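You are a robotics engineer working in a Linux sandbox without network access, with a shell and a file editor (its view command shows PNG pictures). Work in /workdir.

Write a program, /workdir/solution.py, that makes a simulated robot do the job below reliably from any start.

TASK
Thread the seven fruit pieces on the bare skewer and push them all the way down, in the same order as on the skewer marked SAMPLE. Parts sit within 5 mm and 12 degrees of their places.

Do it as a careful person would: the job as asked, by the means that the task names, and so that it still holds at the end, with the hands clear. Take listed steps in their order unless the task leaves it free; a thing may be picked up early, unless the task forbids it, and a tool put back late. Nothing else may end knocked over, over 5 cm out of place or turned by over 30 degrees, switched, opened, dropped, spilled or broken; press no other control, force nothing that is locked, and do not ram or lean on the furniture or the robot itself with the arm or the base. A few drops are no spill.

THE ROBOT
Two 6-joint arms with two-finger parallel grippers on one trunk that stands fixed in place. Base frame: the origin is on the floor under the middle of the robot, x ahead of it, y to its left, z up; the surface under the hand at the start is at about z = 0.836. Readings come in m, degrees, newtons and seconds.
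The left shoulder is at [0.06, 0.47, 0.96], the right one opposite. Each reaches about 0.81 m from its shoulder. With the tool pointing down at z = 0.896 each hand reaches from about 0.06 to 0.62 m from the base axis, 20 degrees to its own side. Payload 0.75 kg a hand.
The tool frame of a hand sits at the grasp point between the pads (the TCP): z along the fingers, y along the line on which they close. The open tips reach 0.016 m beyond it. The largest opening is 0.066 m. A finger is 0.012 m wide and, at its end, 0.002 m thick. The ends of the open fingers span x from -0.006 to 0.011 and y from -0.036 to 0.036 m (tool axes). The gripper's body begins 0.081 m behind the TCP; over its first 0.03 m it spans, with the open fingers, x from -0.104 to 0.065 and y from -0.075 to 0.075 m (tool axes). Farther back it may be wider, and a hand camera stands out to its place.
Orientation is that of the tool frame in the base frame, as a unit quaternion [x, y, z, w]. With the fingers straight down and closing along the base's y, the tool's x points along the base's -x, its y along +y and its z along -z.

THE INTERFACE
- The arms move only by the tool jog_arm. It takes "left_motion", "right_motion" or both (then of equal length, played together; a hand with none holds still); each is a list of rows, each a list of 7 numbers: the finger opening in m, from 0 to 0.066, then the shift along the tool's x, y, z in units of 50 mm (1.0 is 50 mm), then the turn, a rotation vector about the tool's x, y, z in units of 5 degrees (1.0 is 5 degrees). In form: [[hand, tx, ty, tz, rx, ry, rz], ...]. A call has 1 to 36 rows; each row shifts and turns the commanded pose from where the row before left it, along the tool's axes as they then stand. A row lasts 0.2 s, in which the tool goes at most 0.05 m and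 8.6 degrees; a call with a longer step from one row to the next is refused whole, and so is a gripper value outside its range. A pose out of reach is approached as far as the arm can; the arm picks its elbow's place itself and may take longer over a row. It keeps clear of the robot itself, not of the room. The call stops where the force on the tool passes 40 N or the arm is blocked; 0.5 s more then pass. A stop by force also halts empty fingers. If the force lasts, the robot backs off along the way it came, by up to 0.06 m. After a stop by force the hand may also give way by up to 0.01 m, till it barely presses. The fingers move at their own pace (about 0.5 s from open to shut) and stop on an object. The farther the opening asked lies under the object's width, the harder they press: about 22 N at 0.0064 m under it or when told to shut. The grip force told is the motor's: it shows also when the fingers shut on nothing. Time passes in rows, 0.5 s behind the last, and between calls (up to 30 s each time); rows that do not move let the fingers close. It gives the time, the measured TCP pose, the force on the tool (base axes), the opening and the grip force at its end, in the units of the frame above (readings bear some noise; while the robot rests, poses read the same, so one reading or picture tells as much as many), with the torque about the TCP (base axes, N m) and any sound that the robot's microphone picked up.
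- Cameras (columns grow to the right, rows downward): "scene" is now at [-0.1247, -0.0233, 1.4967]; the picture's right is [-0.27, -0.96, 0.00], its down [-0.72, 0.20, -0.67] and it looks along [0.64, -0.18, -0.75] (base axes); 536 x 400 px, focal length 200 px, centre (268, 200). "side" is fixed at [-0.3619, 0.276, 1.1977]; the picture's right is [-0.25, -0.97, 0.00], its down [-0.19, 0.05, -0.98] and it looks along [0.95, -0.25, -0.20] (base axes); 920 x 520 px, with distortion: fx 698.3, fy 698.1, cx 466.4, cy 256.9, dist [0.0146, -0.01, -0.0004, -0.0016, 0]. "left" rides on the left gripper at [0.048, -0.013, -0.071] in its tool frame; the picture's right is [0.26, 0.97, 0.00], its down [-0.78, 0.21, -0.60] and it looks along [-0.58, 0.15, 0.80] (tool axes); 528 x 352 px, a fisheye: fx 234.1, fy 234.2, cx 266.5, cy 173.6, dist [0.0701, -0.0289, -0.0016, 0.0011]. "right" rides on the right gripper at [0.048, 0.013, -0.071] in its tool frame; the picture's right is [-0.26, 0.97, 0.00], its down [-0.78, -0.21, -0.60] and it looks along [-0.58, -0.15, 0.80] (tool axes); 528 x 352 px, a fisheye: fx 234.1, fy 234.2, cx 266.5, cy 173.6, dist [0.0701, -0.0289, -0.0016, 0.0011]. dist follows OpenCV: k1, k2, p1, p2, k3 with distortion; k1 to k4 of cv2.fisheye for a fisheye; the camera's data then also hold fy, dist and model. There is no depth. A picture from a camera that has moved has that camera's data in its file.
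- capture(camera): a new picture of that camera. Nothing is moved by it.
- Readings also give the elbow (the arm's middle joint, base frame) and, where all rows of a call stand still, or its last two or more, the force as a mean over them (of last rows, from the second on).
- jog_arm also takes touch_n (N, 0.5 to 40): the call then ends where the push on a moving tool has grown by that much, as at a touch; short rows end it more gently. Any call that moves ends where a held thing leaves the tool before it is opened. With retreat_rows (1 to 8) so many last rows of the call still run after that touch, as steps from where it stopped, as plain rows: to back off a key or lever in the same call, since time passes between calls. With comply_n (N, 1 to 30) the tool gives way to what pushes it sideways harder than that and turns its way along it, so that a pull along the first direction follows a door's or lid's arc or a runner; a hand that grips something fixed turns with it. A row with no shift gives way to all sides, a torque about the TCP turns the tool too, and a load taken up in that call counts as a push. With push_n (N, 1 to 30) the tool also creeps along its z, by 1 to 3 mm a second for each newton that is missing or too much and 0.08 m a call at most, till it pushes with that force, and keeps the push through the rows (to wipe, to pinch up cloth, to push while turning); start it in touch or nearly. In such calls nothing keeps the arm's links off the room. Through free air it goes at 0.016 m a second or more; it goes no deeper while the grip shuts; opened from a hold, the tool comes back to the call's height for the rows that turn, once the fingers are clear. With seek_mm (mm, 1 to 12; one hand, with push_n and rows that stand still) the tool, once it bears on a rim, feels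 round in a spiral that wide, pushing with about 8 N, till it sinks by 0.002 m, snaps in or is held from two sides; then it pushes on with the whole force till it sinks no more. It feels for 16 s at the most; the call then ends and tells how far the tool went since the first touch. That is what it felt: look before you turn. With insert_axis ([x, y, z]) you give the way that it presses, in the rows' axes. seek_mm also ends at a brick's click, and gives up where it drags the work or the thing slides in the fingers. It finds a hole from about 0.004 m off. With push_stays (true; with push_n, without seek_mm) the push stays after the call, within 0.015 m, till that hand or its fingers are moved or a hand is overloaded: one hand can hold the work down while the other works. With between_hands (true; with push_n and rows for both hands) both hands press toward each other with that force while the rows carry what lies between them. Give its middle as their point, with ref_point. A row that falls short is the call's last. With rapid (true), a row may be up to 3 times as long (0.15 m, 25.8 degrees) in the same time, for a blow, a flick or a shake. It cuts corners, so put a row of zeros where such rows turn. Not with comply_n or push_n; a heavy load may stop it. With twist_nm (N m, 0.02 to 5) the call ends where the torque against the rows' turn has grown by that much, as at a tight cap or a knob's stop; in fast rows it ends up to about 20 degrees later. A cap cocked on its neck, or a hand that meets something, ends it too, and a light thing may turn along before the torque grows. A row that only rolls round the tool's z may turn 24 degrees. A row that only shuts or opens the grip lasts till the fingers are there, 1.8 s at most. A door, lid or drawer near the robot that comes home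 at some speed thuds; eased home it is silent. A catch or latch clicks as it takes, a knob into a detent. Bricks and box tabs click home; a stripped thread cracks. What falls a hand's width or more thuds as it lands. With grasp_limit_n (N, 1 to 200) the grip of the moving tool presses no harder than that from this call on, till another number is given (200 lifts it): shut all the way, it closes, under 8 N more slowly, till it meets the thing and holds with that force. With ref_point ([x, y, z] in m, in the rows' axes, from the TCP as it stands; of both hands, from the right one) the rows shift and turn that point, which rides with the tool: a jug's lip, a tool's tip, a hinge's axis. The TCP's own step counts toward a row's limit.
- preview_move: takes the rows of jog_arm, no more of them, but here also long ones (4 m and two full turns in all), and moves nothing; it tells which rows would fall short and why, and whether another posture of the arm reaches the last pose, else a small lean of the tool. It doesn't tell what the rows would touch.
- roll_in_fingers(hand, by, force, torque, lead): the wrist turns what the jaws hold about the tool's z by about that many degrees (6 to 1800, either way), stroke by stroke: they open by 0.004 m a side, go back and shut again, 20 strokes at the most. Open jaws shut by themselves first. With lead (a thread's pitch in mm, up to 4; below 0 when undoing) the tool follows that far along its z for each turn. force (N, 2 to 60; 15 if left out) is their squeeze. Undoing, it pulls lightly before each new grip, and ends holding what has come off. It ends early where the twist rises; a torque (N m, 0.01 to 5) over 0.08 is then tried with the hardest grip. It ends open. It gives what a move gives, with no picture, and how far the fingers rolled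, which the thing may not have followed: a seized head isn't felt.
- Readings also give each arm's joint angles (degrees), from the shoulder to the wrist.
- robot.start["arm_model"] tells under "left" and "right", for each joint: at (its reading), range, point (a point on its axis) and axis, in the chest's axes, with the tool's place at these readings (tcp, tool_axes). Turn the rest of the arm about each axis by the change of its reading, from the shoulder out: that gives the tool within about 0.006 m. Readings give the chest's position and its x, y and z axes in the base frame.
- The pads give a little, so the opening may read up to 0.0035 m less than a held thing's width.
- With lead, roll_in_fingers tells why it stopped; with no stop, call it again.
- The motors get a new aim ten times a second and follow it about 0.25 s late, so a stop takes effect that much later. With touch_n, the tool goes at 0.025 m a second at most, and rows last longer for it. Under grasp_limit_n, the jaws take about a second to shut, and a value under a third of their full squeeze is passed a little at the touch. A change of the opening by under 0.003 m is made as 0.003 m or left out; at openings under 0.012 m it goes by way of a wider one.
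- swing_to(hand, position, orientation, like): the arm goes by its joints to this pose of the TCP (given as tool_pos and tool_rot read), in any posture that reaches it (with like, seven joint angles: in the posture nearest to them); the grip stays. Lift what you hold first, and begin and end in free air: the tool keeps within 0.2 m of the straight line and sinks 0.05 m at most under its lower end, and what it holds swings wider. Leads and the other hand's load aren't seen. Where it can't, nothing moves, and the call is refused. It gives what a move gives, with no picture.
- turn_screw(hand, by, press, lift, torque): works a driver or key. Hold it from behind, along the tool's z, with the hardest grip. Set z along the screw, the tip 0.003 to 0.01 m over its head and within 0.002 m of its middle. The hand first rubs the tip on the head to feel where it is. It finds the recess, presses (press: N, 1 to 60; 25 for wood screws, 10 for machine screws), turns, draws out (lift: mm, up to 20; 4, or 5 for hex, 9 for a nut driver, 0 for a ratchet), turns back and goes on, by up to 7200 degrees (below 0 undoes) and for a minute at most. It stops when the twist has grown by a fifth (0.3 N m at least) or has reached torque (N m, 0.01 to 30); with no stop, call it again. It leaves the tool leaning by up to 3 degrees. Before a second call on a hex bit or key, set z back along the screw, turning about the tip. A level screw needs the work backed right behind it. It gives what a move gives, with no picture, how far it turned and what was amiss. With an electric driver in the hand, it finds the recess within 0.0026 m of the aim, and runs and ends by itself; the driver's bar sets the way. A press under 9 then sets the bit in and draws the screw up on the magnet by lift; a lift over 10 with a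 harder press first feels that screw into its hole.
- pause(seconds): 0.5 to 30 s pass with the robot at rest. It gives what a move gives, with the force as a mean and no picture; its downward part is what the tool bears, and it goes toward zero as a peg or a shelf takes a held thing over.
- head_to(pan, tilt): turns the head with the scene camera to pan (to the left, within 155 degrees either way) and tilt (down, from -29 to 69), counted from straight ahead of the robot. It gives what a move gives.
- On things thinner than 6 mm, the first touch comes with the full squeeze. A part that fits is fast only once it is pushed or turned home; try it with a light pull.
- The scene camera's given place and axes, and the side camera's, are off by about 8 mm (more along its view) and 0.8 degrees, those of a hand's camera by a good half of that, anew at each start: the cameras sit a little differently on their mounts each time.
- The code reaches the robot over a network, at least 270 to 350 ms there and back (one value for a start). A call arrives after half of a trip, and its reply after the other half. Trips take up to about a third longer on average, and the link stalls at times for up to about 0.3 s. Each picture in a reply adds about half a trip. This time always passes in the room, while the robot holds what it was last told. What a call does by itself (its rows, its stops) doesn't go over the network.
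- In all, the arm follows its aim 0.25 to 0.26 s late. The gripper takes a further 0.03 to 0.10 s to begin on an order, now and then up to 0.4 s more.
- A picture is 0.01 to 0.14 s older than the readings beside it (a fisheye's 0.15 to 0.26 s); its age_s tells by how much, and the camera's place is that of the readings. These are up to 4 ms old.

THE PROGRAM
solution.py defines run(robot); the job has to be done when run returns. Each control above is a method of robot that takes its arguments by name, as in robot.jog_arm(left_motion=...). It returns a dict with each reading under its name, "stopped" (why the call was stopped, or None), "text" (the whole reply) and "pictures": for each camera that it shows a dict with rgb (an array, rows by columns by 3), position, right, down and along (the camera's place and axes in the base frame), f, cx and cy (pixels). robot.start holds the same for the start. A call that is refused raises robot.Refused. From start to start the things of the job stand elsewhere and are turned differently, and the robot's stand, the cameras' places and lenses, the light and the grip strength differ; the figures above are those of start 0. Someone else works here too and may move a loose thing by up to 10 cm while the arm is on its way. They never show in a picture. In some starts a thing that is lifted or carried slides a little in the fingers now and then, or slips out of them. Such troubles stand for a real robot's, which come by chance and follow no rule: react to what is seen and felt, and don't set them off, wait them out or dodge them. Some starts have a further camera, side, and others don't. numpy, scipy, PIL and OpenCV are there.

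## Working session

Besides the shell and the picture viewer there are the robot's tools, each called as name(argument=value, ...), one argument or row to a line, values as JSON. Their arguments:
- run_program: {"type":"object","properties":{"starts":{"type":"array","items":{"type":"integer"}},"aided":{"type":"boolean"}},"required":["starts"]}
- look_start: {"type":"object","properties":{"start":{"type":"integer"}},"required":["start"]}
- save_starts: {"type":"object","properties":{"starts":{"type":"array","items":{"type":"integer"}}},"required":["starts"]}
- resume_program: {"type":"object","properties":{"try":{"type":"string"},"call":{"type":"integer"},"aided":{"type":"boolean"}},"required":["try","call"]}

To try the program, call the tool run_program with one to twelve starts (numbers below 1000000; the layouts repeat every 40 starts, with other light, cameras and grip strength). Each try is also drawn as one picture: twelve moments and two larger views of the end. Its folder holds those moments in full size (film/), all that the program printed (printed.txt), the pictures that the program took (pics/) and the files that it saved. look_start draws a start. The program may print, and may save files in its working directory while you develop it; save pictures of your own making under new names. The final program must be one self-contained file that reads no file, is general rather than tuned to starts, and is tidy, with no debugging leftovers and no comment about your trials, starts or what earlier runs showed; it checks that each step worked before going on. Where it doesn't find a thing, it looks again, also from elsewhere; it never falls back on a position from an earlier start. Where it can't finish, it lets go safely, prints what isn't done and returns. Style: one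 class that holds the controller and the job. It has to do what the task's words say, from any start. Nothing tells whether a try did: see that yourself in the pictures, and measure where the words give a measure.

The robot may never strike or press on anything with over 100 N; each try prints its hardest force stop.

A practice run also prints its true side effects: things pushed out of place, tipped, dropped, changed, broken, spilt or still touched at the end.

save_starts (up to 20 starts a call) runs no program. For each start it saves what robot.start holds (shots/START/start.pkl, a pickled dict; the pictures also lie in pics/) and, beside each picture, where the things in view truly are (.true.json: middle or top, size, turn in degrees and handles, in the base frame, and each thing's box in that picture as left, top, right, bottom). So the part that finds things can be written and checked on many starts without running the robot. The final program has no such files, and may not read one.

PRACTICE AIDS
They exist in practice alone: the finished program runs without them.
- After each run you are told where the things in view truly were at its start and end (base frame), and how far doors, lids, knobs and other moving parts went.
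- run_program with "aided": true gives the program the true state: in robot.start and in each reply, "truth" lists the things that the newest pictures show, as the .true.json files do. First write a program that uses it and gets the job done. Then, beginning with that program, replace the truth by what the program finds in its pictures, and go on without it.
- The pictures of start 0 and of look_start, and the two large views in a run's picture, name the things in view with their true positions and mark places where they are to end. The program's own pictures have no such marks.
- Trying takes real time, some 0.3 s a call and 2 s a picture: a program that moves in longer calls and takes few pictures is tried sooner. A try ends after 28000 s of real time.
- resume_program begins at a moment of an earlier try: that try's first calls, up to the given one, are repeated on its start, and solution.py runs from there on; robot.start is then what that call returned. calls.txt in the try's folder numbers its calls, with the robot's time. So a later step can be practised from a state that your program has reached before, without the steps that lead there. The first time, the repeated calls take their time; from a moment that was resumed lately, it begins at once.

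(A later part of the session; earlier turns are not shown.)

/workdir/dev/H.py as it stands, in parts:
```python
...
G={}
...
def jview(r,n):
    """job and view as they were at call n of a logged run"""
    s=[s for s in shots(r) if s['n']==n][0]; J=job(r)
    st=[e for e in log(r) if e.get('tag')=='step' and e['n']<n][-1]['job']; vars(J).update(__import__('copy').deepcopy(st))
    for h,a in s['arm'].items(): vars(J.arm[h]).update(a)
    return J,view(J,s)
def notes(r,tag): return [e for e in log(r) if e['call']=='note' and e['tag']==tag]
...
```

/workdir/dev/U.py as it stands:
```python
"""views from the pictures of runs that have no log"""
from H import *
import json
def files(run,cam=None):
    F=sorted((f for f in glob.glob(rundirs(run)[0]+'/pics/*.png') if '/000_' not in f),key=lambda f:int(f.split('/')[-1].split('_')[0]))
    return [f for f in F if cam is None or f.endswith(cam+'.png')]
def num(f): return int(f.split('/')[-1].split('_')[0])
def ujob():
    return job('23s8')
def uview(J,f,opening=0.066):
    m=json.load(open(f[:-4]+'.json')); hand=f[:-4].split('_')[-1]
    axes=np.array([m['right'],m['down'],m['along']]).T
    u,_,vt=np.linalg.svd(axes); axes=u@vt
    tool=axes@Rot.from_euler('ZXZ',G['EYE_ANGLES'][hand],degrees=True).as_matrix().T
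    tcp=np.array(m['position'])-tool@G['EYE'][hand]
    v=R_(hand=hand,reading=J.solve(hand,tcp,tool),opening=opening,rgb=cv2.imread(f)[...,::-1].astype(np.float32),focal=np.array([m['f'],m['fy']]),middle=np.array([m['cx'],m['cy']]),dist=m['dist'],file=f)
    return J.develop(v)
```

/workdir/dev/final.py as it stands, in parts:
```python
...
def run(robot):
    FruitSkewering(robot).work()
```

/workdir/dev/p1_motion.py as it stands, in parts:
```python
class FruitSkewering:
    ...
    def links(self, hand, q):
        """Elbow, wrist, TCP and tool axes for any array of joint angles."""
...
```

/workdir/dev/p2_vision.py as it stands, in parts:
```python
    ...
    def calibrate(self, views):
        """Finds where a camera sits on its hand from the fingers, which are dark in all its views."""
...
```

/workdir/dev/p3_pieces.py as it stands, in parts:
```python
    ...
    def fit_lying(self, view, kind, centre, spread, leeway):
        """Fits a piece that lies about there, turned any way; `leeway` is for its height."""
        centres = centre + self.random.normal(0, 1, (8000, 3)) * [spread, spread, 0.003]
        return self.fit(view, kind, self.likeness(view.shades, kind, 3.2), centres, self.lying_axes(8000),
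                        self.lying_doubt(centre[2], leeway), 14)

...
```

run_program(
  starts=[63,68,66,1031,1039,1011,1034,1010,1048,1005,1019,1041],
  aided=true,
)

```text
start 63: the program ran to its end; ended at 961 s after 477 calls; force stops 0; side effects: none; picture: runs/031_start63/film.png
truly, at the start (base frame, m): pineapple half with the bare skewer middle [0.44, -0.03, 0.955], turned -90.0 degrees; pineapple wedge middle [0.321, 0.262, 0.852], turned 114.0 degrees; watermelon cube middle [0.341, -0.05, 0.85], turned 136.0 degrees; banana slice middle [0.378, 0.102, 0.858], turned -167.0 degrees; pineapple wedge middle [0.397, 0.186, 0.858], turned -37.0 degrees; honeydew cube middle [0.321, 0.188, 0.854], turned 157.0 degrees; watermelon cube middle [0.32, 0.032, 0.85], turned -145.0 degrees; pineapple wedge middle [0.404, 0.296, 0.85], turned 163.0 degrees; small white fruit board middle [0.43, 0.175, 0.844], turned -90.0 degrees; sample fruit skewer middle [0.457, -0.223, 0.955], turned -90.0 degrees; ice lolly mould middle [0.617, 0.255, 0.888], turned -90.0 degrees; ice lolly mould middle [0.617, 0.315, 0.888], turned -90.0 degrees; lolly stick middle [0.624, 0.142, 0.844], turned -91.0 degrees; lolly stick middle [0.625, 0.172, 0.844], turned -90.0 degrees; lolly stick middle [0.624, 0.127, 0.844], turned -89.0 degrees; lolly stick middle [0.627, 0.157, 0.844], turned -89.0 degrees
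truly, at the end (base frame, m): pineapple half with the bare skewer middle [0.44, -0.03, 0.955], turned -90.0 degrees; pineapple wedge middle [0.441, -0.031, 1.029], turned -49.0 degrees; watermelon cube middle [0.44, -0.03, 1.01], turned 138.0 degrees; banana slice middle [0.44, -0.03, 0.953], turned -146.0 degrees; pineapple wedge middle [0.44, -0.031, 0.972], turned -56.0 degrees; honeydew cube middle [0.44, -0.03, 0.991], turned 130.0 degrees; watermelon cube middle [0.44, -0.03, 0.934], turned -137.0 degrees; pineapple wedge middle [0.441, -0.031, 0.915], turned -39.0 degrees; small white fruit board middle [0.43, 0.174, 0.844], turned -90.0 degrees; sample fruit skewer middle [0.457, -0.223, 0.955], turned -90.0 degrees; ice lolly mould middle [0.617, 0.315, 0.888], turned -90.0 degrees; ice lolly mould middle [0.617, 0.375, 0.888], turned -90.0 degrees; ice lolly mould middle [0.617, 0.255, 0.888], turned -90.0 degrees; dial middle [0.62, -0.39, 0.888], turned to 0.0 degrees (shut 0.0, open 355.0); kitchen scale tare button middle [0.574, -0.265, 0.859], slid to -0.0 (shut 0.0, open 0.002)
truly, parts that move: kitchen scale tare button slides from 0 (shut) to 2 (open) mm: -0 at the start, -0 to -0 on the way, -0 at the end; dial turns from 0 (shut) to 355 (open) degrees: 0 at the start, 0 to 0 on the way, 0 at the end
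69 no pineapple where one was seen.
208 no banana where one was seen.
All seven pieces are on the skewer and pushed down.

start 68: the program ran to its end; ended at 930 s after 454 calls; force stops 0; side effects: none; picture: runs/031_start68/film.png
truly, at the start (base frame, m): pineapple half with the bare skewer middle [0.49, -0.13, 0.955], turned -90.0 degrees; pineapple wedge middle [0.555, 0.212, 0.85], turned -168.0 degrees; watermelon cube middle [0.49, 0.19, 0.853], turned 105.0 degrees; banana slice middle [0.555, 0.035, 0.858], turned 36.0 degrees; pineapple wedge middle [0.388, 0.184, 0.854], turned 35.0 degrees; honeydew cube middle [0.362, -0.045, 0.85], turned 26.0 degrees; watermelon cube middle [0.508, 0.086, 0.858], turned 66.0 degrees; pineapple wedge middle [0.568, 0.142, 0.858], turned 153.0 degrees; small white fruit board middle [0.48, 0.075, 0.844], turned -90.0 degrees; sample fruit skewer middle [0.484, -0.333, 0.955], turned -88.0 degrees; ice lolly mould middle [0.667, 0.155, 0.888], turned -90.0 degrees; ice lolly mould middle [0.667, 0.215, 0.888], turned -90.0 degrees; ice lolly mould middle [0.667, 0.275, 0.888], turned -90.0 degrees; lolly mould stand middle [0.69, 0.215, 0.863], turned -90.0 degrees; lolly stick middle [0.675, 0.072, 0.844], turned -90.0 degrees; ice lolly mould middle [0.713, 0.155, 0.888], turned -90.0 degrees
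truly, at the end (base frame, m): pineapple half with the bare skewer middle [0.49, -0.13, 0.955], turned -90.0 degrees; pineapple wedge middle [0.489, -0.129, 0.915], turned 133.0 degrees; watermelon cube middle [0.49, -0.13, 1.01], turned -52.0 degrees; banana slice middle [0.491, -0.13, 0.953], turned 53.0 degrees; pineapple wedge middle [0.491, -0.131, 1.029], turned -54.0 degrees; honeydew cube middle [0.49, -0.13, 0.991], turned 32.0 degrees; watermelon cube middle [0.49, -0.13, 0.934], turned 35.0 degrees; pineapple wedge middle [0.489, -0.13, 0.972], turned 143.0 degrees; sample fruit skewer middle [0.484, -0.333, 0.955], turned -88.0 degrees; small white fruit board middle [0.48, 0.077, 0.844], turned -90.0 degrees
truly, parts that move: kitchen scale tare button slides from 0 (shut) to 2 (open) mm: -0 at the start, -0 to -0 on the way, -0 at the end; dial turns from 0 (shut) to 355 (open) degrees: 0 at the start, 0 to 0 on the way, 0 at the end; blender speed dial turns from 0 (shut) to 120 (open) degrees: 0 at the start, 0 to 0 on the way, 0 at the end
All seven pieces are on the skewer and pushed down.

start 66: the program ran to its end; ended at 1034 s after 501 calls; force stops 0; side effects: none; picture: runs/031_start66/film.png
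truly, at the start (base frame, m): pineapple half with the bare skewer middle [0.44, -0.13, 0.955], turned -90.0 degrees; pineapple wedge middle [0.407, 0.227, 0.85], turned 104.0 degrees; watermelon cube middle [0.501, 0.162, 0.858], turned 117.0 degrees; banana slice middle [0.387, 0.098, 0.858], turned 145.0 degrees; pineapple wedge middle [0.323, 0.114, 0.852], turned -46.0 degrees; honeydew cube middle [0.546, 0.024, 0.852], turned 131.0 degrees; watermelon cube middle [0.302, 0.028, 0.847], turned 90.0 degrees; pineapple wedge middle [0.364, -0.033, 0.855], turned -79.0 degrees; small white fruit board middle [0.43, 0.075, 0.844], turned -90.0 degrees; ice lolly mould middle [0.617, 0.155, 0.888], turned -90.0 degrees; ice lolly mould middle [0.617, 0.215, 0.888], turned -90.0 degrees; ice lolly mould middle [0.617, 0.275, 0.888], turned -90.0 degrees; sample fruit skewer middle [0.452, -0.333, 0.955], turned -91.0 degrees; lolly mould stand middle [0.64, 0.215, 0.863], turned -90.0 degrees; ice lolly mould middle [0.663, 0.155, 0.888], turned -90.0 degrees; ice lolly mould middle [0.663, 0.215, 0.888], turned -90.0 degrees
truly, at the end (base frame, m): pineapple half with the bare skewer middle [0.44, -0.13, 0.955], turned -90.0 degrees; pineapple wedge middle [0.441, -0.131, 1.029], turned -47.0 degrees; watermelon cube middle [0.44, -0.13, 0.934], turned 132.0 degrees; banana slice middle [0.44, -0.13, 0.953], turned 125.0 degrees; pineapple wedge middle [0.441, -0.131, 0.972], turned -36.0 degrees; honeydew cube middle [0.44, -0.13, 0.991], turned 144.0 degrees; watermelon cube middle [0.44, -0.13, 1.01], turned -146.0 degrees; pineapple wedge middle [0.441, -0.131, 0.915], turned -43.0 degrees; sample fruit skewer middle [0.452, -0.333, 0.955], turned -91.0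 degrees; small white fruit board middle [0.429, 0.073, 0.844], turned -90.0 degrees; ice lolly mould middle [0.617, 0.275, 0.888], turned -90.0 degrees; ice lolly mould middle [0.617, 0.215, 0.888], turned -90.0 degrees
truly, parts that move: dial turns from 0 (shut) to 355 (open) degrees: 0 at the start, 0 to 0 on the way, 0 at the end; kitchen scale tare button slides from 0 (shut) to 2 (open) mm: -0 at the start, -0 to -0 on the way, -0 at the end; blender speed dial turns from 0 (shut) to 120 (open) degrees: 0 at the start, 0 to 0 on the way, 0 at the end
236 stopped in row 25 (left hand): the held thing left the tool; the comma
251 stopped in row 6 (left hand): the held thing left the tool; the comman
All seven pieces are on the skewer and pushed down.

start 1031: the program ran to its end; ended at 817 s after 401 calls; force stops 0; side effects: none; picture: runs/031_start1031/film.png
truly, at the start (base frame, m): pineapple half with the bare skewer middle [0.354, -0.243, 0.955], turned -61.0 degrees; pineapple wedge middle [0.416, -0.1, 0.858], turned -176.0 degrees; watermelon cube middle [0.306, -0.063, 0.85], turned -104.0 degrees; banana slice middle [0.511, -0.088, 0.858], turned 155.0 degrees; pineapple wedge middle [0.451, 0.119, 0.85], turned 7.0 degrees; honeydew cube middle [0.466, -0.015, 0.858], turned 15.0 degrees; watermelon cube middle [0.358, 0.109, 0.85], turned 36.0 degrees; pineapple wedge middle [0.472, 0.048, 0.858], turned -20.0 degrees; small white fruit board middle [0.43, -0.025, 0.844], turned -90.0 degrees; sample fruit skewer middle [0.465, -0.432, 0.955], turned -93.0 degrees; measuring jug middle [0.645, -0.215, 0.913], turned -110.0 degrees; lolly stick middle [0.624, -0.102, 0.844], turned -89.0 degrees; lolly stick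 middle [0.627, -0.087, 0.844], turned -91.0 degrees; lolly stick middle [0.624, -0.073, 0.844], turned -89.0 degrees; ice lolly mould middle [0.617, 0.055, 0.888], turned -90.0 degrees; ice lolly mould middle [0.617, 0.115, 0.888], turned -90.0 degrees
truly, at the end (base frame, m): pineapple half with the bare skewer middle [0.354, -0.243, 0.955], turned -61.0 degrees; pineapple wedge middle [0.355, -0.244, 0.915], turned -54.0 degrees; watermelon cube middle [0.354, -0.243, 0.934], turned -51.0 degrees; banana slice middle [0.354, -0.243, 0.953], turned -170.0 degrees; pineapple wedge middle [0.355, -0.243, 0.972], turned -51.0 degrees; honeydew cube middle [0.354, -0.243, 0.991], turned 60.0 degrees; watermelon cube middle [0.354, -0.243, 1.01], turned 16.0 degrees; pineapple wedge middle [0.355, -0.244, 1.029], turned -49.0 degrees; sample fruit skewer middle [0.465, -0.432, 0.955], turned -93.0 degrees; pineapple chunk middle [0.612, 0.337, 0.859], turned -42.0 degrees
truly, parts that move: dial turns from 0 (shut) to 355 (open) degrees: 0 at the start, 0 to 0 on the way, 0 at the end; blender speed dial turns from 0 (shut) to 120 (open) degrees: 0 at the start, 0 to 0 on the way, 0 at the end; kitchen scale tare button slides from 0 (shut) to 2 (open) mm: -0 at the start, -0 to -0 on the way, -0 at the end
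All seven pieces are on the skewer and pushed down.

start 1039: the program ran to its end; ended at 958 s after 458 calls; force stops 0; side effects: none; picture: runs/031_start1039/film.png
truly, at the start (base frame, m): pineapple half with the bare skewer middle [0.436, -0.11, 0.955], turned -104.0 degrees; pineapple wedge middle [0.517, 0.221, 0.858], turned 170.0 degrees; watermelon cube middle [0.595, 0.118, 0.852], turned 42.0 degrees; banana slice middle [0.375, 0.204, 0.854], turned 100.0 degrees; pineapple wedge middle [0.391, 0.123, 0.858], turned -73.0 degrees; honeydew cube middle [0.462, 0.185, 0.858], turned 24.0 degrees; watermelon cube middle [0.397, 0.021, 0.856], turned -41.0 degrees; pineapple wedge middle [0.429, 0.255, 0.85], turned 5.0 degrees; small white fruit board middle [0.48, 0.125, 0.844], turned -90.0 degrees; sample fruit skewer middle [0.513, -0.281, 0.955], turned -84.0 degrees; ice lolly mould middle [0.667, 0.205, 0.888], turned -90.0 degrees
truly, at the end (base frame, m): pineapple half with the bare skewer middle [0.436, -0.11, 0.955], turned -104.0 degrees; pineapple wedge middle [0.436, -0.109, 0.972], turned 129.0 degrees; watermelon cube middle [0.436, -0.11, 0.934], turned 35.0 degrees; banana slice middle [0.436, -0.109, 0.953], turned 83.0 degrees; pineapple wedge middle [0.437, -0.111, 0.915], turned -51.0 degrees; honeydew cube middle [0.436, -0.11, 0.991], turned -129.0 degrees; watermelon cube middle [0.436, -0.11, 1.01], turned 124.0 degrees; pineapple wedge middle [0.437, -0.111, 1.029], turned -37.0 degrees; sample fruit skewer middle [0.513, -0.281, 0.955], turned -84.0 degrees; small white fruit board middle [0.485, 0.122, 0.844], turned -89.0 degrees
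truly, parts that move: kitchen scale tare button slides from 0 (shut) to 2 (open) mm: -0 at the start, -0 to -0 on the way, -0 at the end; dial turns from 0 (shut) to 355 (open) degrees: 0 at the start, 0 to 0 on the way, 0 at the end; blender speed dial turns from 0 (shut) to 120 (open) degrees: 0 at the start, 0 to 0 on the way, 0 at the end
62 no pineapple where one was seen.
All seven pieces are on the skewer and pushed down.

start 1011: the program ran to its end; ended at 977 s after 454 calls; force stops 0; side effects: none; picture: runs/031_start1011/film.png
truly, at the start (base frame, m): pineapple half with the bare skewer middle [0.44, -0.13, 0.955], turned -90.0 degrees; pineapple wedge middle [0.449, 0.067, 0.858], turned -67.0 degrees; watermelon cube middle [0.306, -0.011, 0.85], turned 65.0 degrees; banana slice middle [0.456, 0.182, 0.855], turned 61.0 degrees; pineapple wedge middle [0.387, 0.104, 0.858], turned -106.0 degrees; honeydew cube middle [0.507, 0.186, 0.854], turned -78.0 degrees; watermelon cube middle [0.323, 0.154, 0.854], turned -1.0 degrees; pineapple wedge middle [0.511, 0.051, 0.858], turned -64.0 degrees; small white fruit board middle [0.43, 0.075, 0.844], turned -90.0 degrees; sample fruit skewer middle [0.384, -0.372, 0.955], turned -91.0 degrees; ice lolly mould middle [0.617, 0.155, 0.888], turned -90.0 degrees; ice lolly mould middle [0.617, 0.215, 0.888], turned -90.0 degrees; measuring jug middle [0.645, -0.115, 0.913], turned -110.0 degrees; lolly stick middle [0.625, 0.072, 0.844], turned -90.0 degrees; lolly stick middle [0.623, 0.042, 0.844], turned -91.0 degrees; ice lolly mould middle [0.617, 0.275, 0.888], turned -90.0 degrees
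truly, at the end (base frame, m): pineapple half with the bare skewer middle [0.44, -0.13, 0.955], turned -90.0 degrees; pineapple wedge middle [0.441, -0.131, 0.972], turned -37.0 degrees; watermelon cube middle [0.44, -0.13, 1.011], turned -51.0 degrees; banana slice middle [0.44, -0.13, 0.953], turned -89.0 degrees; pineapple wedge middle [0.441, -0.131, 1.03], turned -39.0 degrees; honeydew cube middle [0.44, -0.13, 0.992], turned -147.0 degrees; watermelon cube middle [0.44, -0.13, 0.934], turned -44.0 degrees; pineapple wedge middle [0.441, -0.131, 0.915], turned -38.0 degrees; sample fruit skewer middle [0.384, -0.372, 0.955], turned -91.0 degrees; small white fruit board middle [0.43, 0.077, 0.844], turned -90.0 degrees; kitchen scale tare button middle [0.574, -0.365, 0.859], slid to -0.0 (shut 0.0, open 0.002); ice lolly mould middle [0.617, 0.275, 0.888], turned -90.0 degrees
truly, parts that move: kitchen scale tare button slides from 0 (shut) to 2 (open) mm: -0 at the start, -0 to -0 on the way, -0 at the end; dial turns from 0 (shut) to 355 (open) degrees: 0 at the start, 0 to 0 on the way, 0 at the end
130 no banana where one was seen.
136 no banana where one was seen.
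271 the fingers did not get round the honeydew.
All seven pieces are on the skewer and pushed down.

start 1034: the program ran to its end; ended at 1071 s after 475 calls; force stops 0; side effects: none; picture: runs/031_start1034/film.png
truly, at the start (base frame, m): pineapple half with the bare skewer middle [0.426, -0.161, 0.955], turned -90.0 degrees; pineapple wedge middle [0.394, 0.189, 0.85], turned 162.0 degrees; watermelon cube middle [0.351, 0.089, 0.858], turned 67.0 degrees; banana slice middle [0.489, 0.105, 0.858], turned 7.0 degrees; pineapple wedge middle [0.497, 0.179, 0.856], turned 144.0 degrees; honeydew cube middle [0.446, -0.016, 0.858], turned -142.0 degrees; watermelon cube middle [0.325, -0.076, 0.846], turned 90.0 degrees; pineapple wedge middle [0.424, 0.099, 0.858], turned -5.0 degrees; small white fruit board middle [0.43, 0.075, 0.844], turned -90.0 degrees; sample fruit skewer middle [0.455, -0.33, 0.955], turned -90.0 degrees; measuring jug middle [0.645, -0.115, 0.913], turned -110.0 degrees; kitchen scale tare button middle [0.574, -0.365, 0.859], slid to -0.0 (shut 0.0, open 0.002); ice lolly mould middle [0.617, 0.155, 0.888], turned -90.0 degrees; lolly stick middle [0.624, -0.002, 0.844], turned -89.0 degrees; ice lolly mould middle [0.617, 0.215, 0.888], turned -90.0 degrees; lolly stick middle [0.623, 0.042, 0.844], turned -91.0 degrees
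truly, at the end (base frame, m): pineapple half with the bare skewer middle [0.426, -0.161, 0.955], turned -89.0 degrees; pineapple wedge middle [0.425, -0.161, 1.029], turned 145.0 degrees; watermelon cube middle [0.426, -0.161, 0.934], turned 40.0 degrees; banana slice middle [0.427, -0.161, 0.953], turned 2.0 degrees; pineapple wedge middle [0.427, -0.161, 0.972], turned -35.0 degrees; honeydew cube middle [0.426, -0.161, 0.991], turned -135.0 degrees; watermelon cube middle [0.426, -0.161, 1.01], turned 26.0 degrees; pineapple wedge middle [0.427, -0.162, 0.915], turned -51.0 degrees; sample fruit skewer middle [0.455, -0.33, 0.955], turned -90.0 degrees; small white fruit board middle [0.43, 0.075, 0.844], turned -90.0 degrees; kitchen scale tare button middle [0.574, -0.365, 0.859], slid to -0.0 (shut 0.0, open 0.002); ice lolly mould middle [0.617, 0.275, 0.888], turned -90.0 degrees; dial middle [0.62, -0.49, 0.888], turned to 0.0 degrees (shut 0.0, open 355.0)
truly, parts that move: kitchen scale tare button slides from 0 (shut) to 2 (open) mm: -0 at the start, -0 to -0 on the way, -0 at the end; dial turns from 0 (shut) to 355 (open) degrees: 0 at the start, 0 to 0 on the way, 0 at the end; blender speed dial turns from 0 (shut) to 120 (open) degrees: 0 at the start, 0 to 0 on the way, 0 at the end
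54 stopped in row 13 (left hand): the held thing left the tool; the comma
200 no pineapple where one was seen.
370 no pineapple where one was seen.
377 no pineapple where one was seen.
384 no pineapple where one was seen.
399 the pictures disagree on how the pineapple lies.
All seven pieces are on the skewer and pushed down.

start 1010: the program ran to its end; ended at 817 s after 393 calls; force stops 0; side effects: none; picture: runs/031_start1010/film.png
truly, at the start (base frame, m): pineapple half with the bare skewer middle [0.44, -0.23, 0.955], turned -90.0 degrees; pineapple wedge middle [0.429, -0.064, 0.858], turned 27.0 degrees; watermelon cube middle [0.385, 0.099, 0.85], turned 24.0 degrees; banana slice middle [0.495, -0.1, 0.858], turned -117.0 degrees; pineapple wedge middle [0.333, -0.156, 0.85], turned 112.0 degrees; honeydew cube middle [0.521, -0.049, 0.858], turned -32.0 degrees; watermelon cube middle [0.554, 0.108, 0.85], turned 104.0 degrees; pineapple wedge middle [0.319, 0.017, 0.853], turned 145.0 degrees; sample fruit skewer middle [0.424, -0.383, 0.955], turned -92.0 degrees; small white fruit board middle [0.43, -0.025, 0.844], turned -90.0 degrees; kitchen scale tare button middle [0.574, -0.465, 0.859], slid to -0.0 (shut 0.0, open 0.002); measuring jug middle [0.645, -0.215, 0.913], turned -110.0 degrees; kitchen scale middle [0.66, -0.41, 0.849], turned -90.0 degrees; ice lolly mould middle [0.617, 0.055, 0.888], turned -90.0 degrees; lolly stick middle [0.624, -0.102, 0.844], turned -89.0 degrees; ice lolly mould middle [0.617, 0.115, 0.888], turned -90.0 degrees
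truly, at the end (base frame, m): pineapple half with the bare skewer middle [0.44, -0.23, 0.955], turned -90.0 degrees; pineapple wedge middle [0.441, -0.231, 0.915], turned -57.0 degrees; watermelon cube middle [0.44, -0.23, 1.01], turned -45.0 degrees; banana slice middle [0.441, -0.23, 0.953], turned -65.0 degrees; pineapple wedge middle [0.44, -0.229, 0.972], turned 137.0 degrees; honeydew cube middle [0.44, -0.23, 0.991], turned -41.0 degrees; watermelon cube middle [0.44, -0.23, 0.934], turned 53.0 degrees; pineapple wedge middle [0.44, -0.229, 1.03], turned 121.0 degrees; sample fruit skewer middle [0.424, -0.383, 0.955], turned -92.0 degrees; kitchen scale tare button middle [0.574, -0.465, 0.859], slid to -0.0 (shut 0.0, open 0.002); pineapple chunk middle [0.612, 0.337, 0.859], turned -42.0 degrees
truly, parts that move: kitchen scale tare button slides from 0 (shut) to 2 (open) mm: -0 at the start, -0 to -0 on the way, -0 at the end; dial turns from 0 (shut) to 355 (open) degrees: 0 at the start, 0 to 0 on the way, 0 at the end; blender speed dial turns from 0 (shut) to 120 (open) degrees: 0 at the start, 0 to 0 on the way, 0 at the end
All seven pieces are on the skewer and pushed down.

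start 1048: the program ran to its end; ended at 860 s after 425 calls; force stops 0; side effects: none; picture: runs/031_start1048/film.png
truly, at the start (base frame, m): pineapple half with the bare skewer middle [0.474, -0.182, 0.955], turned -91.0 degrees; pineapple wedge middle [0.487, 0.004, 0.858], turned 125.0 degrees; watermelon cube middle [0.41, 0.048, 0.858], turned 16.0 degrees; banana slice middle [0.486, 0.14, 0.853], turned -119.0 degrees; pineapple wedge middle [0.406, -0.004, 0.858], turned 97.0 degrees; honeydew cube middle [0.351, -0.049, 0.858], turned -132.0 degrees; watermelon cube middle [0.329, 0.091, 0.856], turned -58.0 degrees; pineapple wedge middle [0.52, 0.07, 0.858], turned 88.0 degrees; small white fruit board middle [0.43, 0.025, 0.844], turned -90.0 degrees; sample fruit skewer middle [0.421, -0.374, 0.955], turned -92.0 degrees; ice lolly mould middle [0.617, 0.105, 0.888], turned -90.0 degrees; ice lolly mould middle [0.617, 0.165, 0.888], turned -90.0 degrees; ice lolly mould middle [0.617, 0.225, 0.888], turned -90.0 degrees; measuring jug middle [0.645, -0.165, 0.913], turned -110.0 degrees; lolly stick middle [0.625, 0.022, 0.844], turned -90.0 degrees; lolly mould stand middle [0.64, 0.165, 0.863], turned -90.0 degrees
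truly, at the end (base frame, m): pineapple half with the bare skewer middle [0.474, -0.182, 0.955], turned -91.0 degrees; pineapple wedge middle [0.474, -0.181, 0.915], turned 112.0 degrees; watermelon cube middle [0.474, -0.182, 0.934], turned -43.0 degrees; banana slice middle [0.474, -0.182, 0.953], turned -99.0 degrees; pineapple wedge middle [0.473, -0.181, 0.972], turned 139.0 degrees; honeydew cube middle [0.474, -0.181, 0.991], turned -137.0 degrees; watermelon cube middle [0.474, -0.181, 1.01], turned -67.0 degrees; pineapple wedge middle [0.474, -0.181, 1.03], turned 119.0 degrees; sample fruit skewer middle [0.421, -0.374, 0.955], turned -92.0 degrees; kitchen scale tare button middle [0.574, -0.415, 0.859], slid to -0.0 (shut 0.0, open 0.002); pineapple chunk middle [0.612, 0.387, 0.859], turned -42.0 degrees; ice lolly mould middle [0.617, 0.225, 0.888], turned -90.0 degrees; small white fruit board middle [0.43, 0.025, 0.844], turned -90.0 degrees
truly, parts that move: kitchen scale tare button slides from 0 (shut) to 2 (open) mm: -0 at the start, -0 to -0 on the way, -0 at the end; dial turns from 0 (shut) to 355 (open) degrees: 0 at the start, 0 to 0 on the way, 0 at the end; blender speed dial turns from 0 (shut) to 120 (open) degrees: 0 at the start, 0 to 0 on the way, 0 at the end
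309 stopped in row 22 (right hand): the held thing left the tool; the comm
All seven pieces are on the skewer and pushed down.

start 1005: the program ran to its end; ended at 926 s after 455 calls; force stops 0; side effects: none; picture: runs/031_start1005/film.png
truly, at the start (base frame, m): pineapple half with the bare skewer middle [0.44, -0.13, 0.955], turned -90.0 degrees; pineapple wedge middle [0.325, -0.025, 0.852], turned 137.0 degrees; watermelon cube middle [0.402, 0.211, 0.85], turned 95.0 degrees; banana slice middle [0.439, -0.007, 0.858], turned 122.0 degrees; pineapple wedge middle [0.346, -0.123, 0.85], turned 80.0 degrees; honeydew cube middle [0.377, 0.047, 0.858], turned 149.0 degrees; watermelon cube middle [0.46, 0.168, 0.858], turned -6.0 degrees; pineapple wedge middle [0.317, 0.184, 0.85], turned -141.0 degrees; small white fruit board middle [0.43, 0.075, 0.844], turned -90.0 degrees; sample fruit skewer middle [0.418, -0.334, 0.955], turned -93.0 degrees; ice lolly mould middle [0.617, 0.155, 0.888], turned -90.0 degrees; measuring jug middle [0.645, -0.115, 0.913], turned -110.0 degrees; ice lolly mould middle [0.617, 0.215, 0.888], turned -90.0 degrees; lolly stick middle [0.625, 0.072, 0.844], turned -90.0 degrees; lolly stick middle [0.623, 0.042, 0.844], turned -91.0 degrees; lolly stick middle [0.627, 0.057, 0.844], turned -89.0 degrees
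truly, at the end (base frame, m): pineapple half with the bare skewer middle [0.44, -0.13, 0.955], turned -90.0 degrees; pineapple wedge middle [0.441, -0.131, 0.972], turned -35.0 degrees; watermelon cube middle [0.44, -0.13, 1.01], turned -37.0 degrees; banana slice middle [0.44, -0.13, 0.953], turned 156.0 degrees; pineapple wedge middle [0.439, -0.13, 1.029], turned 143.0 degrees; honeydew cube middle [0.44, -0.13, 0.991], turned 143.0 degrees; watermelon cube middle [0.44, -0.13, 0.934], turned -49.0 degrees; pineapple wedge middle [0.439, -0.129, 0.915], turned 135.0 degrees; sample fruit skewer middle [0.418, -0.334, 0.955], turned -93.0 degrees; small white fruit board middle [0.431, 0.074, 0.844], turned -90.0 degrees; kitchen scale tare button middle [0.574, -0.365, 0.859], slid to -0.0 (shut 0.0, open 0.002); ice lolly mould middle [0.617, 0.275, 0.888], turned -90.0 degrees
truly, parts that move: kitchen scale tare button slides from 0 (shut) to 2 (open) mm: -0 at the start, -0 to -0 on the way, -0 at the end; dial turns from 0 (shut) to 355 (open) degrees: 0 at the start, 0 to 0 on the way, 0 at the end
380 the watermelon is not seen in the fingers.
All seven pieces are on the skewer and pushed down.

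start 1019: the program ran to its end; ended at 1039 s after 500 calls; force stops 0; side effects: none; picture: runs/031_start1019/film.png
truly, at the start (base frame, m): pineapple half with the bare skewer middle [0.44, -0.13, 0.955], turned -90.0 degrees; pineapple wedge middle [0.323, 0.166, 0.852], turned -126.0 degrees; watermelon cube middle [0.427, 0.216, 0.85], turned 1.0 degrees; banana slice middle [0.397, 0.153, 0.858], turned -170.0 degrees; pineapple wedge middle [0.359, 0.217, 0.85], turned 173.0 degrees; honeydew cube middle [0.323, 0.101, 0.854], turned -35.0 degrees; watermelon cube middle [0.546, 0.024, 0.852], turned 61.0 degrees; pineapple wedge middle [0.366, 0.03, 0.858], turned -20.0 degrees; small white fruit board middle [0.43, 0.075, 0.844], turned -90.0 degrees; sample fruit skewer middle [0.388, -0.281, 0.955], turned -88.0 degrees; ice lolly mould middle [0.617, 0.155, 0.888], turned -90.0 degrees; measuring jug middle [0.645, -0.115, 0.913], turned -110.0 degrees; ice lolly mould middle [0.617, 0.215, 0.888], turned -90.0 degrees; lolly stick middle [0.624, -0.002, 0.844], turned -89.0 degrees; ice lolly mould middle [0.617, 0.275, 0.888], turned -90.0 degrees; lolly stick middle [0.625, 0.072, 0.844], turned -90.0 degrees
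truly, at the end (base frame, m): pineapple half with the bare skewer middle [0.442, -0.16, 0.955], turned -90.0 degrees; pineapple wedge middle [0.441, -0.16, 1.03], turned 143.0 degrees; watermelon cube middle [0.442, -0.16, 1.011], turned 44.0 degrees; banana slice middle [0.442, -0.16, 0.954], turned 157.0 degrees; pineapple wedge middle [0.441, -0.16, 0.973], turned 108.0 degrees; honeydew cube middle [0.442, -0.16, 0.992], turned -43.0 degrees; watermelon cube middle [0.442, -0.16, 0.935], turned 35.0 degrees; pineapple wedge middle [0.442, -0.161, 0.916], turned -47.0 degrees; sample fruit skewer middle [0.388, -0.281, 0.955], turned -88.0 degrees; small white fruit board middle [0.43, 0.077, 0.844], turned -90.0 degrees; kitchen scale tare button middle [0.574, -0.365, 0.859], slid to -0.0 (shut 0.0, open 0.002); ice lolly mould middle [0.617, 0.275, 0.888], turned -90.0 degrees; ice lolly mould middle [0.617, 0.215, 0.888], turned -90.0 degrees; pineapple chunk middle [0.612, 0.437, 0.859], turned -42.0 degrees
truly, parts that move: kitchen scale tare button slides from 0 (shut) to 2 (open) mm: -0 at the start, -0 to -0 on the way, -0 at the end; dial turns from 0 (shut) to 355 (open) degrees: 0 at the start, 0 to 0 on the way, 0 at the end; blender speed dial turns from 0 (shut) to 120 (open) degrees: 0 at the start, 0 to 0 on the way, 0 at the end
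109 stopped in row 20 (right hand): the held thing left the tool; the comm
246 stopped in row 6 (left hand): the held thing left the tool; the comman
287 the skewer was moved.
All seven pieces are on the skewer and pushed down.

start 1041: the program ran to its end; ended at 888 s after 441 calls; force stops 0; side effects: none; picture: runs/031_start1041/film.png
truly, at the start (base frame, m): pineapple half with the bare skewer middle [0.44, -0.08, 0.955], turned -90.0 degrees; pineapple wedge middle [0.514, 0.176, 0.858], turned 152.0 degrees; watermelon cube middle [0.314, 0.136, 0.85], turned -113.0 degrees; banana slice middle [0.428, 0.217, 0.858], turned 84.0 degrees; pineapple wedge middle [0.34, 0.011, 0.85], turned -180.0 degrees; honeydew cube middle [0.419, 0.065, 0.858], turned -153.0 degrees; watermelon cube middle [0.485, 0.252, 0.85], turned 43.0 degrees; pineapple wedge middle [0.37, 0.209, 0.858], turned 32.0 degrees; small white fruit board middle [0.43, 0.125, 0.844], turned -90.0 degrees; sample fruit skewer middle [0.458, -0.283, 0.955], turned -86.0 degrees; ice lolly mould middle [0.617, 0.205, 0.888], turned -90.0 degrees; ice lolly mould middle [0.617, 0.265, 0.888], turned -90.0 degrees; measuring jug middle [0.645, -0.065, 0.913], turned -110.0 degrees; lolly stick middle [0.625, 0.122, 0.844], turned -90.0 degrees; lolly stick middle [0.623, 0.092, 0.844], turned -91.0 degrees; lolly stick middle [0.627, 0.107, 0.844], turned -89.0 degrees
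truly, at the end (base frame, m): pineapple half with the bare skewer middle [0.44, -0.08, 0.955], turned -90.0 degrees; pineapple wedge middle [0.44, -0.079, 0.915], turned 139.0 degrees; watermelon cube middle [0.44, -0.08, 0.934], turned -125.0 degrees; banana slice middle [0.441, -0.079, 0.953], turned 67.0 degrees; pineapple wedge middle [0.439, -0.079, 0.972], turned 144.0 degrees; honeydew cube middle [0.44, -0.08, 0.991], turned -152.0 degrees; watermelon cube middle [0.44, -0.08, 1.01], turned 146.0 degrees; pineapple wedge middle [0.439, -0.079, 1.029], turned 141.0 degrees; sample fruit skewer middle [0.458, -0.283, 0.955], turned -86.0 degrees; small white fruit board middle [0.43, 0.125, 0.844], turned -90.0 degrees; ice lolly mould middle [0.617, 0.325, 0.888], turned -90.0 degrees; ice lolly mould middle [0.617, 0.265, 0.888], turned -90.0 degrees; dial middle [0.62, -0.44, 0.888], turned to 0.0 degrees (shut 0.0, open 355.0); ice lolly mould middle [0.617, 0.205, 0.888], turned -90.0 degrees
truly, parts that move: dial turns from 0 (shut) to 355 (open) degrees: 0 at the start, 0 to 0 on the way, 0 at the end; kitchen scale tare button slides from 0 (shut) to 2 (open) mm: -0 at the start, -0 to -0 on the way, -0 at the end
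All seven pieces are on the skewer and pushed down.
```

```bash
cd /workdir/dev; python3 L.py 31s66 200 440 | cut -c1-420; echo; python3 L.py 31s1034 190 420 | cut -c1-330
```

```text
 |200r q0.63 t0[1.9 -1.2 1.1] |201l q0.35 t0 z1038 A[-1.2 -1.2] w50
--203 n2 .. |210r q0.77 t3. |212r q0.75 t3 w40
--222 n3  |225l q1.33 t2 Gl20/106 |227l q1.28 t15 Gl20/104.. |230l q1.12 t12[-0.6 1.4 3.0]. |232l q1.21 t11[-0.2 0.1 1.2] w30 |235l q1.06 t10[2.0 0.2 -1.1]
--235 n3  STOP@236 !!stopped in row 25 (left hand): the held thing left the tool; w0 w50
--242 n3  |244r q1.21 t32 Gl4/148 |247l q1.11 t39 Gl4/148. |249l q1.16 t40[0.2 -1.3 2.5] w32 STOP@251 !!stopped in row 6 (left hand): the held thing left the tool; t w0 w50
--257 n3 
--259 n3  |261r q1.23 t11 Gr44/4 |263r q1.19 t15 Gr44/4. |265r q1.20 t13[-0.7 0.0 -1.5] w33 |268r q0.90 t12[-3.3 -0.0 0.7]
--268 n3 . w52
--273 n3  |275r q1.24 t9 Gr44/52 |277r q1.29 t2 Gr44/54.. |280r q1.16 t2[0.6 -0.2 -0.6] w31 |283r q0.92 t1[0.4 0.2 -0.4]
--283 n3 .. |290r q0.96 t1[-0.1 0.1 0.5] |291l q0.62 t2 z1089 s0.45 s0.24 A[-0.9 -1.7]. |293r q0.97 t1[-0.4 -0.2 1.0] |294l q0.63 t2 z1091 s0.43 s0.25 A[1.4 -0.7]. |296r q0.98 t1[-0.6 -0.3 1.3] |297l q0.62 t2 z1090 s0.45 s0.26 A[-1.2 0.8]. |299r q0.97 t1[-0.5 -0.2 1.2] |300l q0.63 t2 z1090 s0.43 s0.24 A[-0.4 -0.7] |302r q0.95 t1[-0.1 0.1 0.6] |303l q0.67 t2 z1074 A[-0.4 -1.5] |305r q0.94 t0[0.3 0.9 -0.4] |306l q0.73 
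--308 n3 . |314r q1.10 t1 w40
--323 n4  |326l q1.25 t34 Gr48/32 |329r q0.94 t46 Gr48/32.. |332r q0.59 t46[1.3 4.4 1.7]. |334r q0.61 t45[2.0 1.0 0.4] w30 |337r q0.62 t46[0.7 3.0 1.1]
--337 n4 .. w51
--343 n4  |345r q1.12 t5 Gr40/52 |347r q1.12 t2 Gr40/54.. |350r q1.02 t1[-1.4 1.9 -1.9] w26 |353r q0.92 t7[-1.1 -0.3 -0.0]
--353 n4 .. |360r q0.91 t1[-1.9 -1.0 1.2] |361l q0.69 t3 z1090 s0.47 s0.29 A[0.8 -1.6]. |363r q0.92 t1[-2.0 -1.0 1.7] |364l q0.67 t3 z1091 s0.47 s0.28 A[-0.5 1.4]. |366r q0.93 t2[-2.0 -0.8 1.5] |367l q0.62 t2 z1090 s0.47 s0.28 A[-0.5 0.1] |369r q0.92 t1[-2.1 -1.0 1.6] |370l q0.65 t1 z1075 A[-0.7 -0.3] |372r q0.88 t3[-1.7 -0.4 1.0] |373l q0.58 t1 z1040 A[-0.3 0.0] w47
--375 n4 . |381r q1.05 t2 w40
--389 n5  |392r q1.37 t21 Gr4/-90 |394r q1.33 t26 Gr4/-90. |396r q1.36 t26[1.5 0.8 3.7] w26 |399r q1.13 t26[1.5 0.3 6.7]
--399 n5 .. |407r q1.17 t2[1.3 -0.1 10.0] |408l q1.05 t2 z1088 s0.34 s0.22 A[-4.1 -2.1]. |410r q1.22 t1[0.9 -0.3 10.9] |411l q0.96 t2 z1091 s0.29 s0.21 A[0.8 0.2] |413r q1.21 t2[0.6 -0.5 11.3] |414l q0.93 t2 z1077 A[-0.3 -0.8] |416r q1.17 t3[0.8 -0.2 11.0] |417l q0.99 t3 z1040 A[-0.3 -0.8] w47
--419 n5 . |425r q1.19 t2 w40
--433 n6 
--436 n6  |438r q0.78 t60 Gl4/-164

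 w40
--197 n3  |200l q0.66 t58 !!no pineapple where one was seen.
--200 n3 
--202 n3  |205r q1.03 t90 Gl4/-146 |208l q1.09 t89 Gl4/-148. |210l q1.08 t87[0.3 -0.4 -1.3] w31 |213l q0.82 t89[0.1 4.7 -1.9]
--213 n3 . w53
--219 n3  |222r q1.27 t4 Gr36/84 |224r q1.27 t3 Gr36/84. |226r q1.17 t2[-0.0 0.6 -2.2]. |228r q1.19 t2[0.5 0.5 0.7] w31 |231r q0.95 t4[-1.3 0.0 2.8]
--231 n3 .. |238r q0.96 t2[-1.3 -0.2 3.1] |239l q0.80 t4 z1091 s0.32 s0.43 A[3.8 1.3]. |241r q0.95 t2[-1.3 -0.1 3.2] |242l q0.82 t4 z1090 s0.33 s0.43 A[1.0 0.2] |244r q0.95 t2[-1.4 -0.0 3.0] |245l q0.76 t4 z1072 A[1.2 -1.5] |247r q0.95 t2[-1.1 0.2 2.6] |248l q0.73 t2 z1040 A[0.6 -0.4] w52
--250 n3 .. |257r q1.11 t2 w40
--266 n4  |269r q1.25 t2 Gr28/36 |271r q1.22 t1 Gr28/38.. |274r q1.21 t1[0.9 -0.6 1.5] w26 |277r q1.02 t3[0.8 -0.9 3.5]
--277 n4 .. |284r q0.98 t2[0.8 -1.0 3.6] |285l q0.89 t1 z1091 s0.36 s0.39 A[-0.7 0.5] |287r q0.96 t3[1.0 -0.8 3.4] |288l q0.68 t1 z1071 A[-0.3 0.3] |290r q0.92 t3[0.9 -0.8 3.5] |291l q0.64 t1 z1040 A[-0.3 -0.4] w47
--293 n4 .. |300r q1.06 t1 w40
--309 n5  |312r q1.27 t21 Gr16/90 |314r q1.26 t21 Gr16/90. |316r q1.14 t21[-1.0 0.5 -2.6] w26 |319r q0.87 t21[-2.5 -0.2 -0.9]
--319 n5 .. |326r q0.93 t3[-1.6 -0.6 2.5] |327l q0.81 t3 z1085 s0.33 s0.29 A[-1.6 -1.4]. |329r q0.98 t4[0.2 -0.9 6.3] |330l q0.86 t4 z1085 s0.32 s0.28 A[0.4 -0.3] |332r q1.05 t3[0.0 -0.9 6.9] |333l q0.97 t4 z1071 A[0.9 -0.8] |335r q1.11 t1[0.1 -0.4 6.4] |336l q0.95 t2 z1044 A[-0.1 -1.2] w47
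--338 n5 .. |345r q1.34 t2. |347r q1.39 t1 w40
--355 n6 
--358 n6 
--360 n6 
--362 n6 
--365 n6  |367r q1.01 t3 Gl12/-106 |370l q0.49 t42 !!no pineapple where one was seen.
--371 n6  |374r q1.08 t4 Gl12/-110 |377l q0.53 t40 !!no pineapple where one was seen.
--378 n6  |381r q1.02 t3 Gl12/-108 |384l q0.53 t59 !!no pineapple where one was seen.
--385 n6  |388r q0.96 t5 Gl12/-106 |391l q0.78 t37 Gl4/-174 |393l q1.13 t5 Gr48/72 |396r q0.82 t29 Gl4/90 |399l q1.19 t5 Gr48/76 !!the pictures disagree on how the pineapple lies.
--400 n6  |403r q1.07 t4 Gr48/68 |405r q0.74 t8 Gl16/106 |408l q1.03 t4 Gr48/74 |411r q0.81 t26 Gl40/74 |414l q0.94 t3 Gl40/72.. |417l q0.69 t12[-6.1 -4.6 7.0]. |419l q0.75 t12[1.2 2.0 2.5] w29
```

```bash
cd /workdir/dev; python3 - <<'EOF'
from U import *
r='27s66'; F={num(f):f for f in files(r)}
J=ujob(); J.calibrate([uview(J,f) for f in files(r,'right')[:4]])
for n in (402,404,406,409,412,415,417,420,422,424,428,430,432,435,437,439):
    v=uview(J,F[n],0.066 if n in (402,409,420,428,435) else .046)
    f=J.fit_lying(v,'watermelon',np.array([.305,.028,.85]),.012,.02)
    print(n,'tcp',(v.tcp*1e3).round(),'y',v.tool[:,1].round(2),'z',v.tool[:,2].round(2),'fit',(f.centre*1e3).round(),round(f.quality,2),f.axes[:,2].round(2),'rel',(((f.centre-v.tcp)@v.tool-G['HOLD_POINT'])*1e3).round(),np.degrees(v.reading).round())
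import subprocess
print(subprocess.run("sed -n 400,442p /workdir/runs/027_start66/calls.txt | tr '\n' ';'",shell=True,capture_output=True,text=True).stdout)
J,v=jview('31s66',394); print(np.degrees(J.arm['right'].offset))
for n in (392,394,396,399):
    J,v=jview('31s66',n); f=[e['fit'] for e in notes('31s66','fit') if e['shot']==n][-1]; print(n,(v.tcp*1e3).round(),v.tool[:,1].round(2),(f.centre*1e3).round(),(J.links('right',J.arm['right'].goal)[2]*1e3).round())
EOF
```

```text
402 tcp [320.   7. 922.] y [-0.93  0.36 -0.  ] z [ 0.14  0.35 -0.93] fit [304.  22. 846.] 1.37 [ 0.03 -0.33  0.94] rel [17. 20. 61.] [ 60.  26.  83.   4.  50. -11.]
404 tcp [311.  22. 893.] y [ 0.98  0.17 -0.02] z [-0.   -0.08 -1.  ] fit [304.  24. 845.] 1.28 [-0.03 -0.42  0.91] rel [ 5. -6. 35.] [ 64.  50.  44.  -2.  91. 144.]
406 tcp [315.  20. 872.] y [ 1.    0.1  -0.01] z [-0.01 -0.07 -1.  ] fit [303.  24. 845.] 1.08 [ 0.   -0.48  0.88] rel [  4. -11.  14.] [ 63.  50.  47.  -2.  87. 147.]
409 tcp [323.   9. 920.] y [-0.99  0.16  0.01] z [ 0.06  0.37 -0.93] fit [303.  23. 847.] 1.36 [ 0.12 -0.37  0.92] rel [15. 21. 59.] [ 58.  28.  80.  11.  52. -28.]
412 tcp [309.  18. 890.] y [-0.99 -0.16 -0.01] z [-0.1   0.69 -0.72] fit [301.  42. 839.] 1.1 [ 0.23 -0.69  0.69] rel [14.  5. 41.] [ 53.  28.  96.  56.  37. -87.]
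415 tcp [310.  22. 891.] y [ 0.98  0.21 -0.01] z [-0.02  0.06 -1.  ] fit [304.  25. 845.] 1.36 [-0.04 -0.42  0.91] rel [-2. -5. 33.] [ 62.  43.  57.   3.  78. 139.]
417 tcp [317.  20. 872.] y [ 1.    0.09 -0.  ] z [-0. -0. -1.] fit [303.  24. 843.] 1.14 [ 0.05 -0.36  0.93] rel [  2. -14.  16.] [ 62.  47.  53.   0.  80. 147.]
420 tcp [322.  11. 921.] y [-0.99  0.15 -0.  ] z [ 0.06  0.37 -0.93] fit [303.  22. 848.] 1.37 [ 0.12 -0.38  0.91] rel [16. 21. 58.] [ 58.  28.  80.  11.  53. -28.]
422 tcp [309.  22. 893.] y [ 0.98  0.17 -0.02] z [-0.   -0.08 -1.  ] fit [302.  24. 846.] 1.32 [-0.04 -0.43  0.9 ] rel [ 5. -6. 34.] [ 64.  49.  44.  -2.  91. 144.]
424 tcp [314.  20. 872.] y [ 1.    0.1  -0.01] z [-0.01 -0.08 -1.  ] fit [302.  24. 844.] 1.11 [-0.02 -0.45  0.89] rel [  3. -11.  14.] [ 63.  50.  47.  -2.  87. 148.]
428 tcp [317.   7. 920.] y [-0.92  0.38 -0.  ] z [ 0.15  0.34 -0.93] fit [303.  22. 847.] 1.35 [ 0.01 -0.33  0.95] rel [17. 19. 58.] [61. 26. 83.  3. 49. -8.]
430 tcp [309.  22. 893.] y [ 0.98  0.18 -0.02] z [-0.   -0.08 -1.  ] fit [302.  24. 845.] 1.3 [-0.03 -0.42  0.91] rel [ 5. -6. 35.] [ 64.  49.  44.  -2.  91. 144.]
432 tcp [316.  19. 871.] y [ 0.99  0.1  -0.01] z [-0.   -0.07 -1.  ] fit [302.  24. 843.] 1.11 [ 0.07 -0.48  0.87] rel [  5. -13.  15.] [ 63.  50.  47.  -2.  87. 147.]
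435 tcp [314.   5. 919.] y [-0.83  0.56 -0.01] z [ 0.22  0.3  -0.93] fit [302.  22. 846.] 1.37 [ 0.02 -0.28  0.96] rel [17. 20. 58.] [63. 25. 84. -5. 49. 10.]
437 tcp [308.  21. 892.] y [ 0.99 -0.1  -0.02] z [-0.03 -0.08 -1.  ] fit [302.  25. 846.] 1.32 [ 0.06 -0.42  0.9 ] rel [ 4. -6. 33.] [ 63.  50.  44.  -1.  91. 159.]
439 tcp [298.  28. 863.] y [ 1.    0.02 -0.02] z [-0.02 -0.07 -1.  ] fit [286.  29. 841.] 1.18 [-0.07 -0.02  1.  ] rel [ -1. -11.  10.] [ 65.  51.  47.  -1.  86. 154.]
400 876.7 s jog_arm;401 877.0 s capture;402 880.1 s jog_arm;403 880.4 s capture;404 885.2 s jog_arm;405 891.2 s jog_arm;406 891.5 s capture;407 895.8 s jog_arm;408 896.1 s capture;409 899.4 s jog_arm;410 899.7 s capture;411 904.8 s jog_arm;412 905.1 s capture;413 907.9 s jog_arm;414 912.2 s jog_arm;415 912.6 s capture;416 917.1 s jog_arm;417 920.8 s jog_arm;418 921.1 s capture;419 925.1 s jog_arm;420 931.8 s jog_arm;421 932.1 s capture;422 937.8 s jog_arm;423 942.4 s jog_arm;424 942.8 s capture;425 947.3 s jog_arm;426 951.5 s jog_arm;427 951.8 s capture;428 959.3 s jog_arm;429 959.6 s capture;430 965.0 s jog_arm;431 965.3 s capture;432 969.3 s jog_arm;433 972.2 s jog_arm;434 972.6 s capture;435 976.7 s jog_arm;436 977.0 s capture;437 979.8 s jog_arm;438 980.1 s capture;439 983.7 s jog_arm;440 988.6 s jog_arm;441 989.0 s capture;442 994.2 s jog_arm;
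[ 0.86  -0.404 -0.089 -0.363 -0.407  2.839]
392 [308.  12. 924.] [-0.93  0.36  0.  ] [299.  28. 852.] [309.  13. 925.]
394 [299.  25. 899.] [ 1.    0.01 -0.  ] [299.  30. 850.] [299.  26. 899.]
396 [299.  27. 867.] [1. 0. 0.] [300.  30. 851.] [299.  28. 868.]
399 [298.  28. 911.] [ 1.  0. -0.] [298.  31. 891.] [299.  28. 913.]
```

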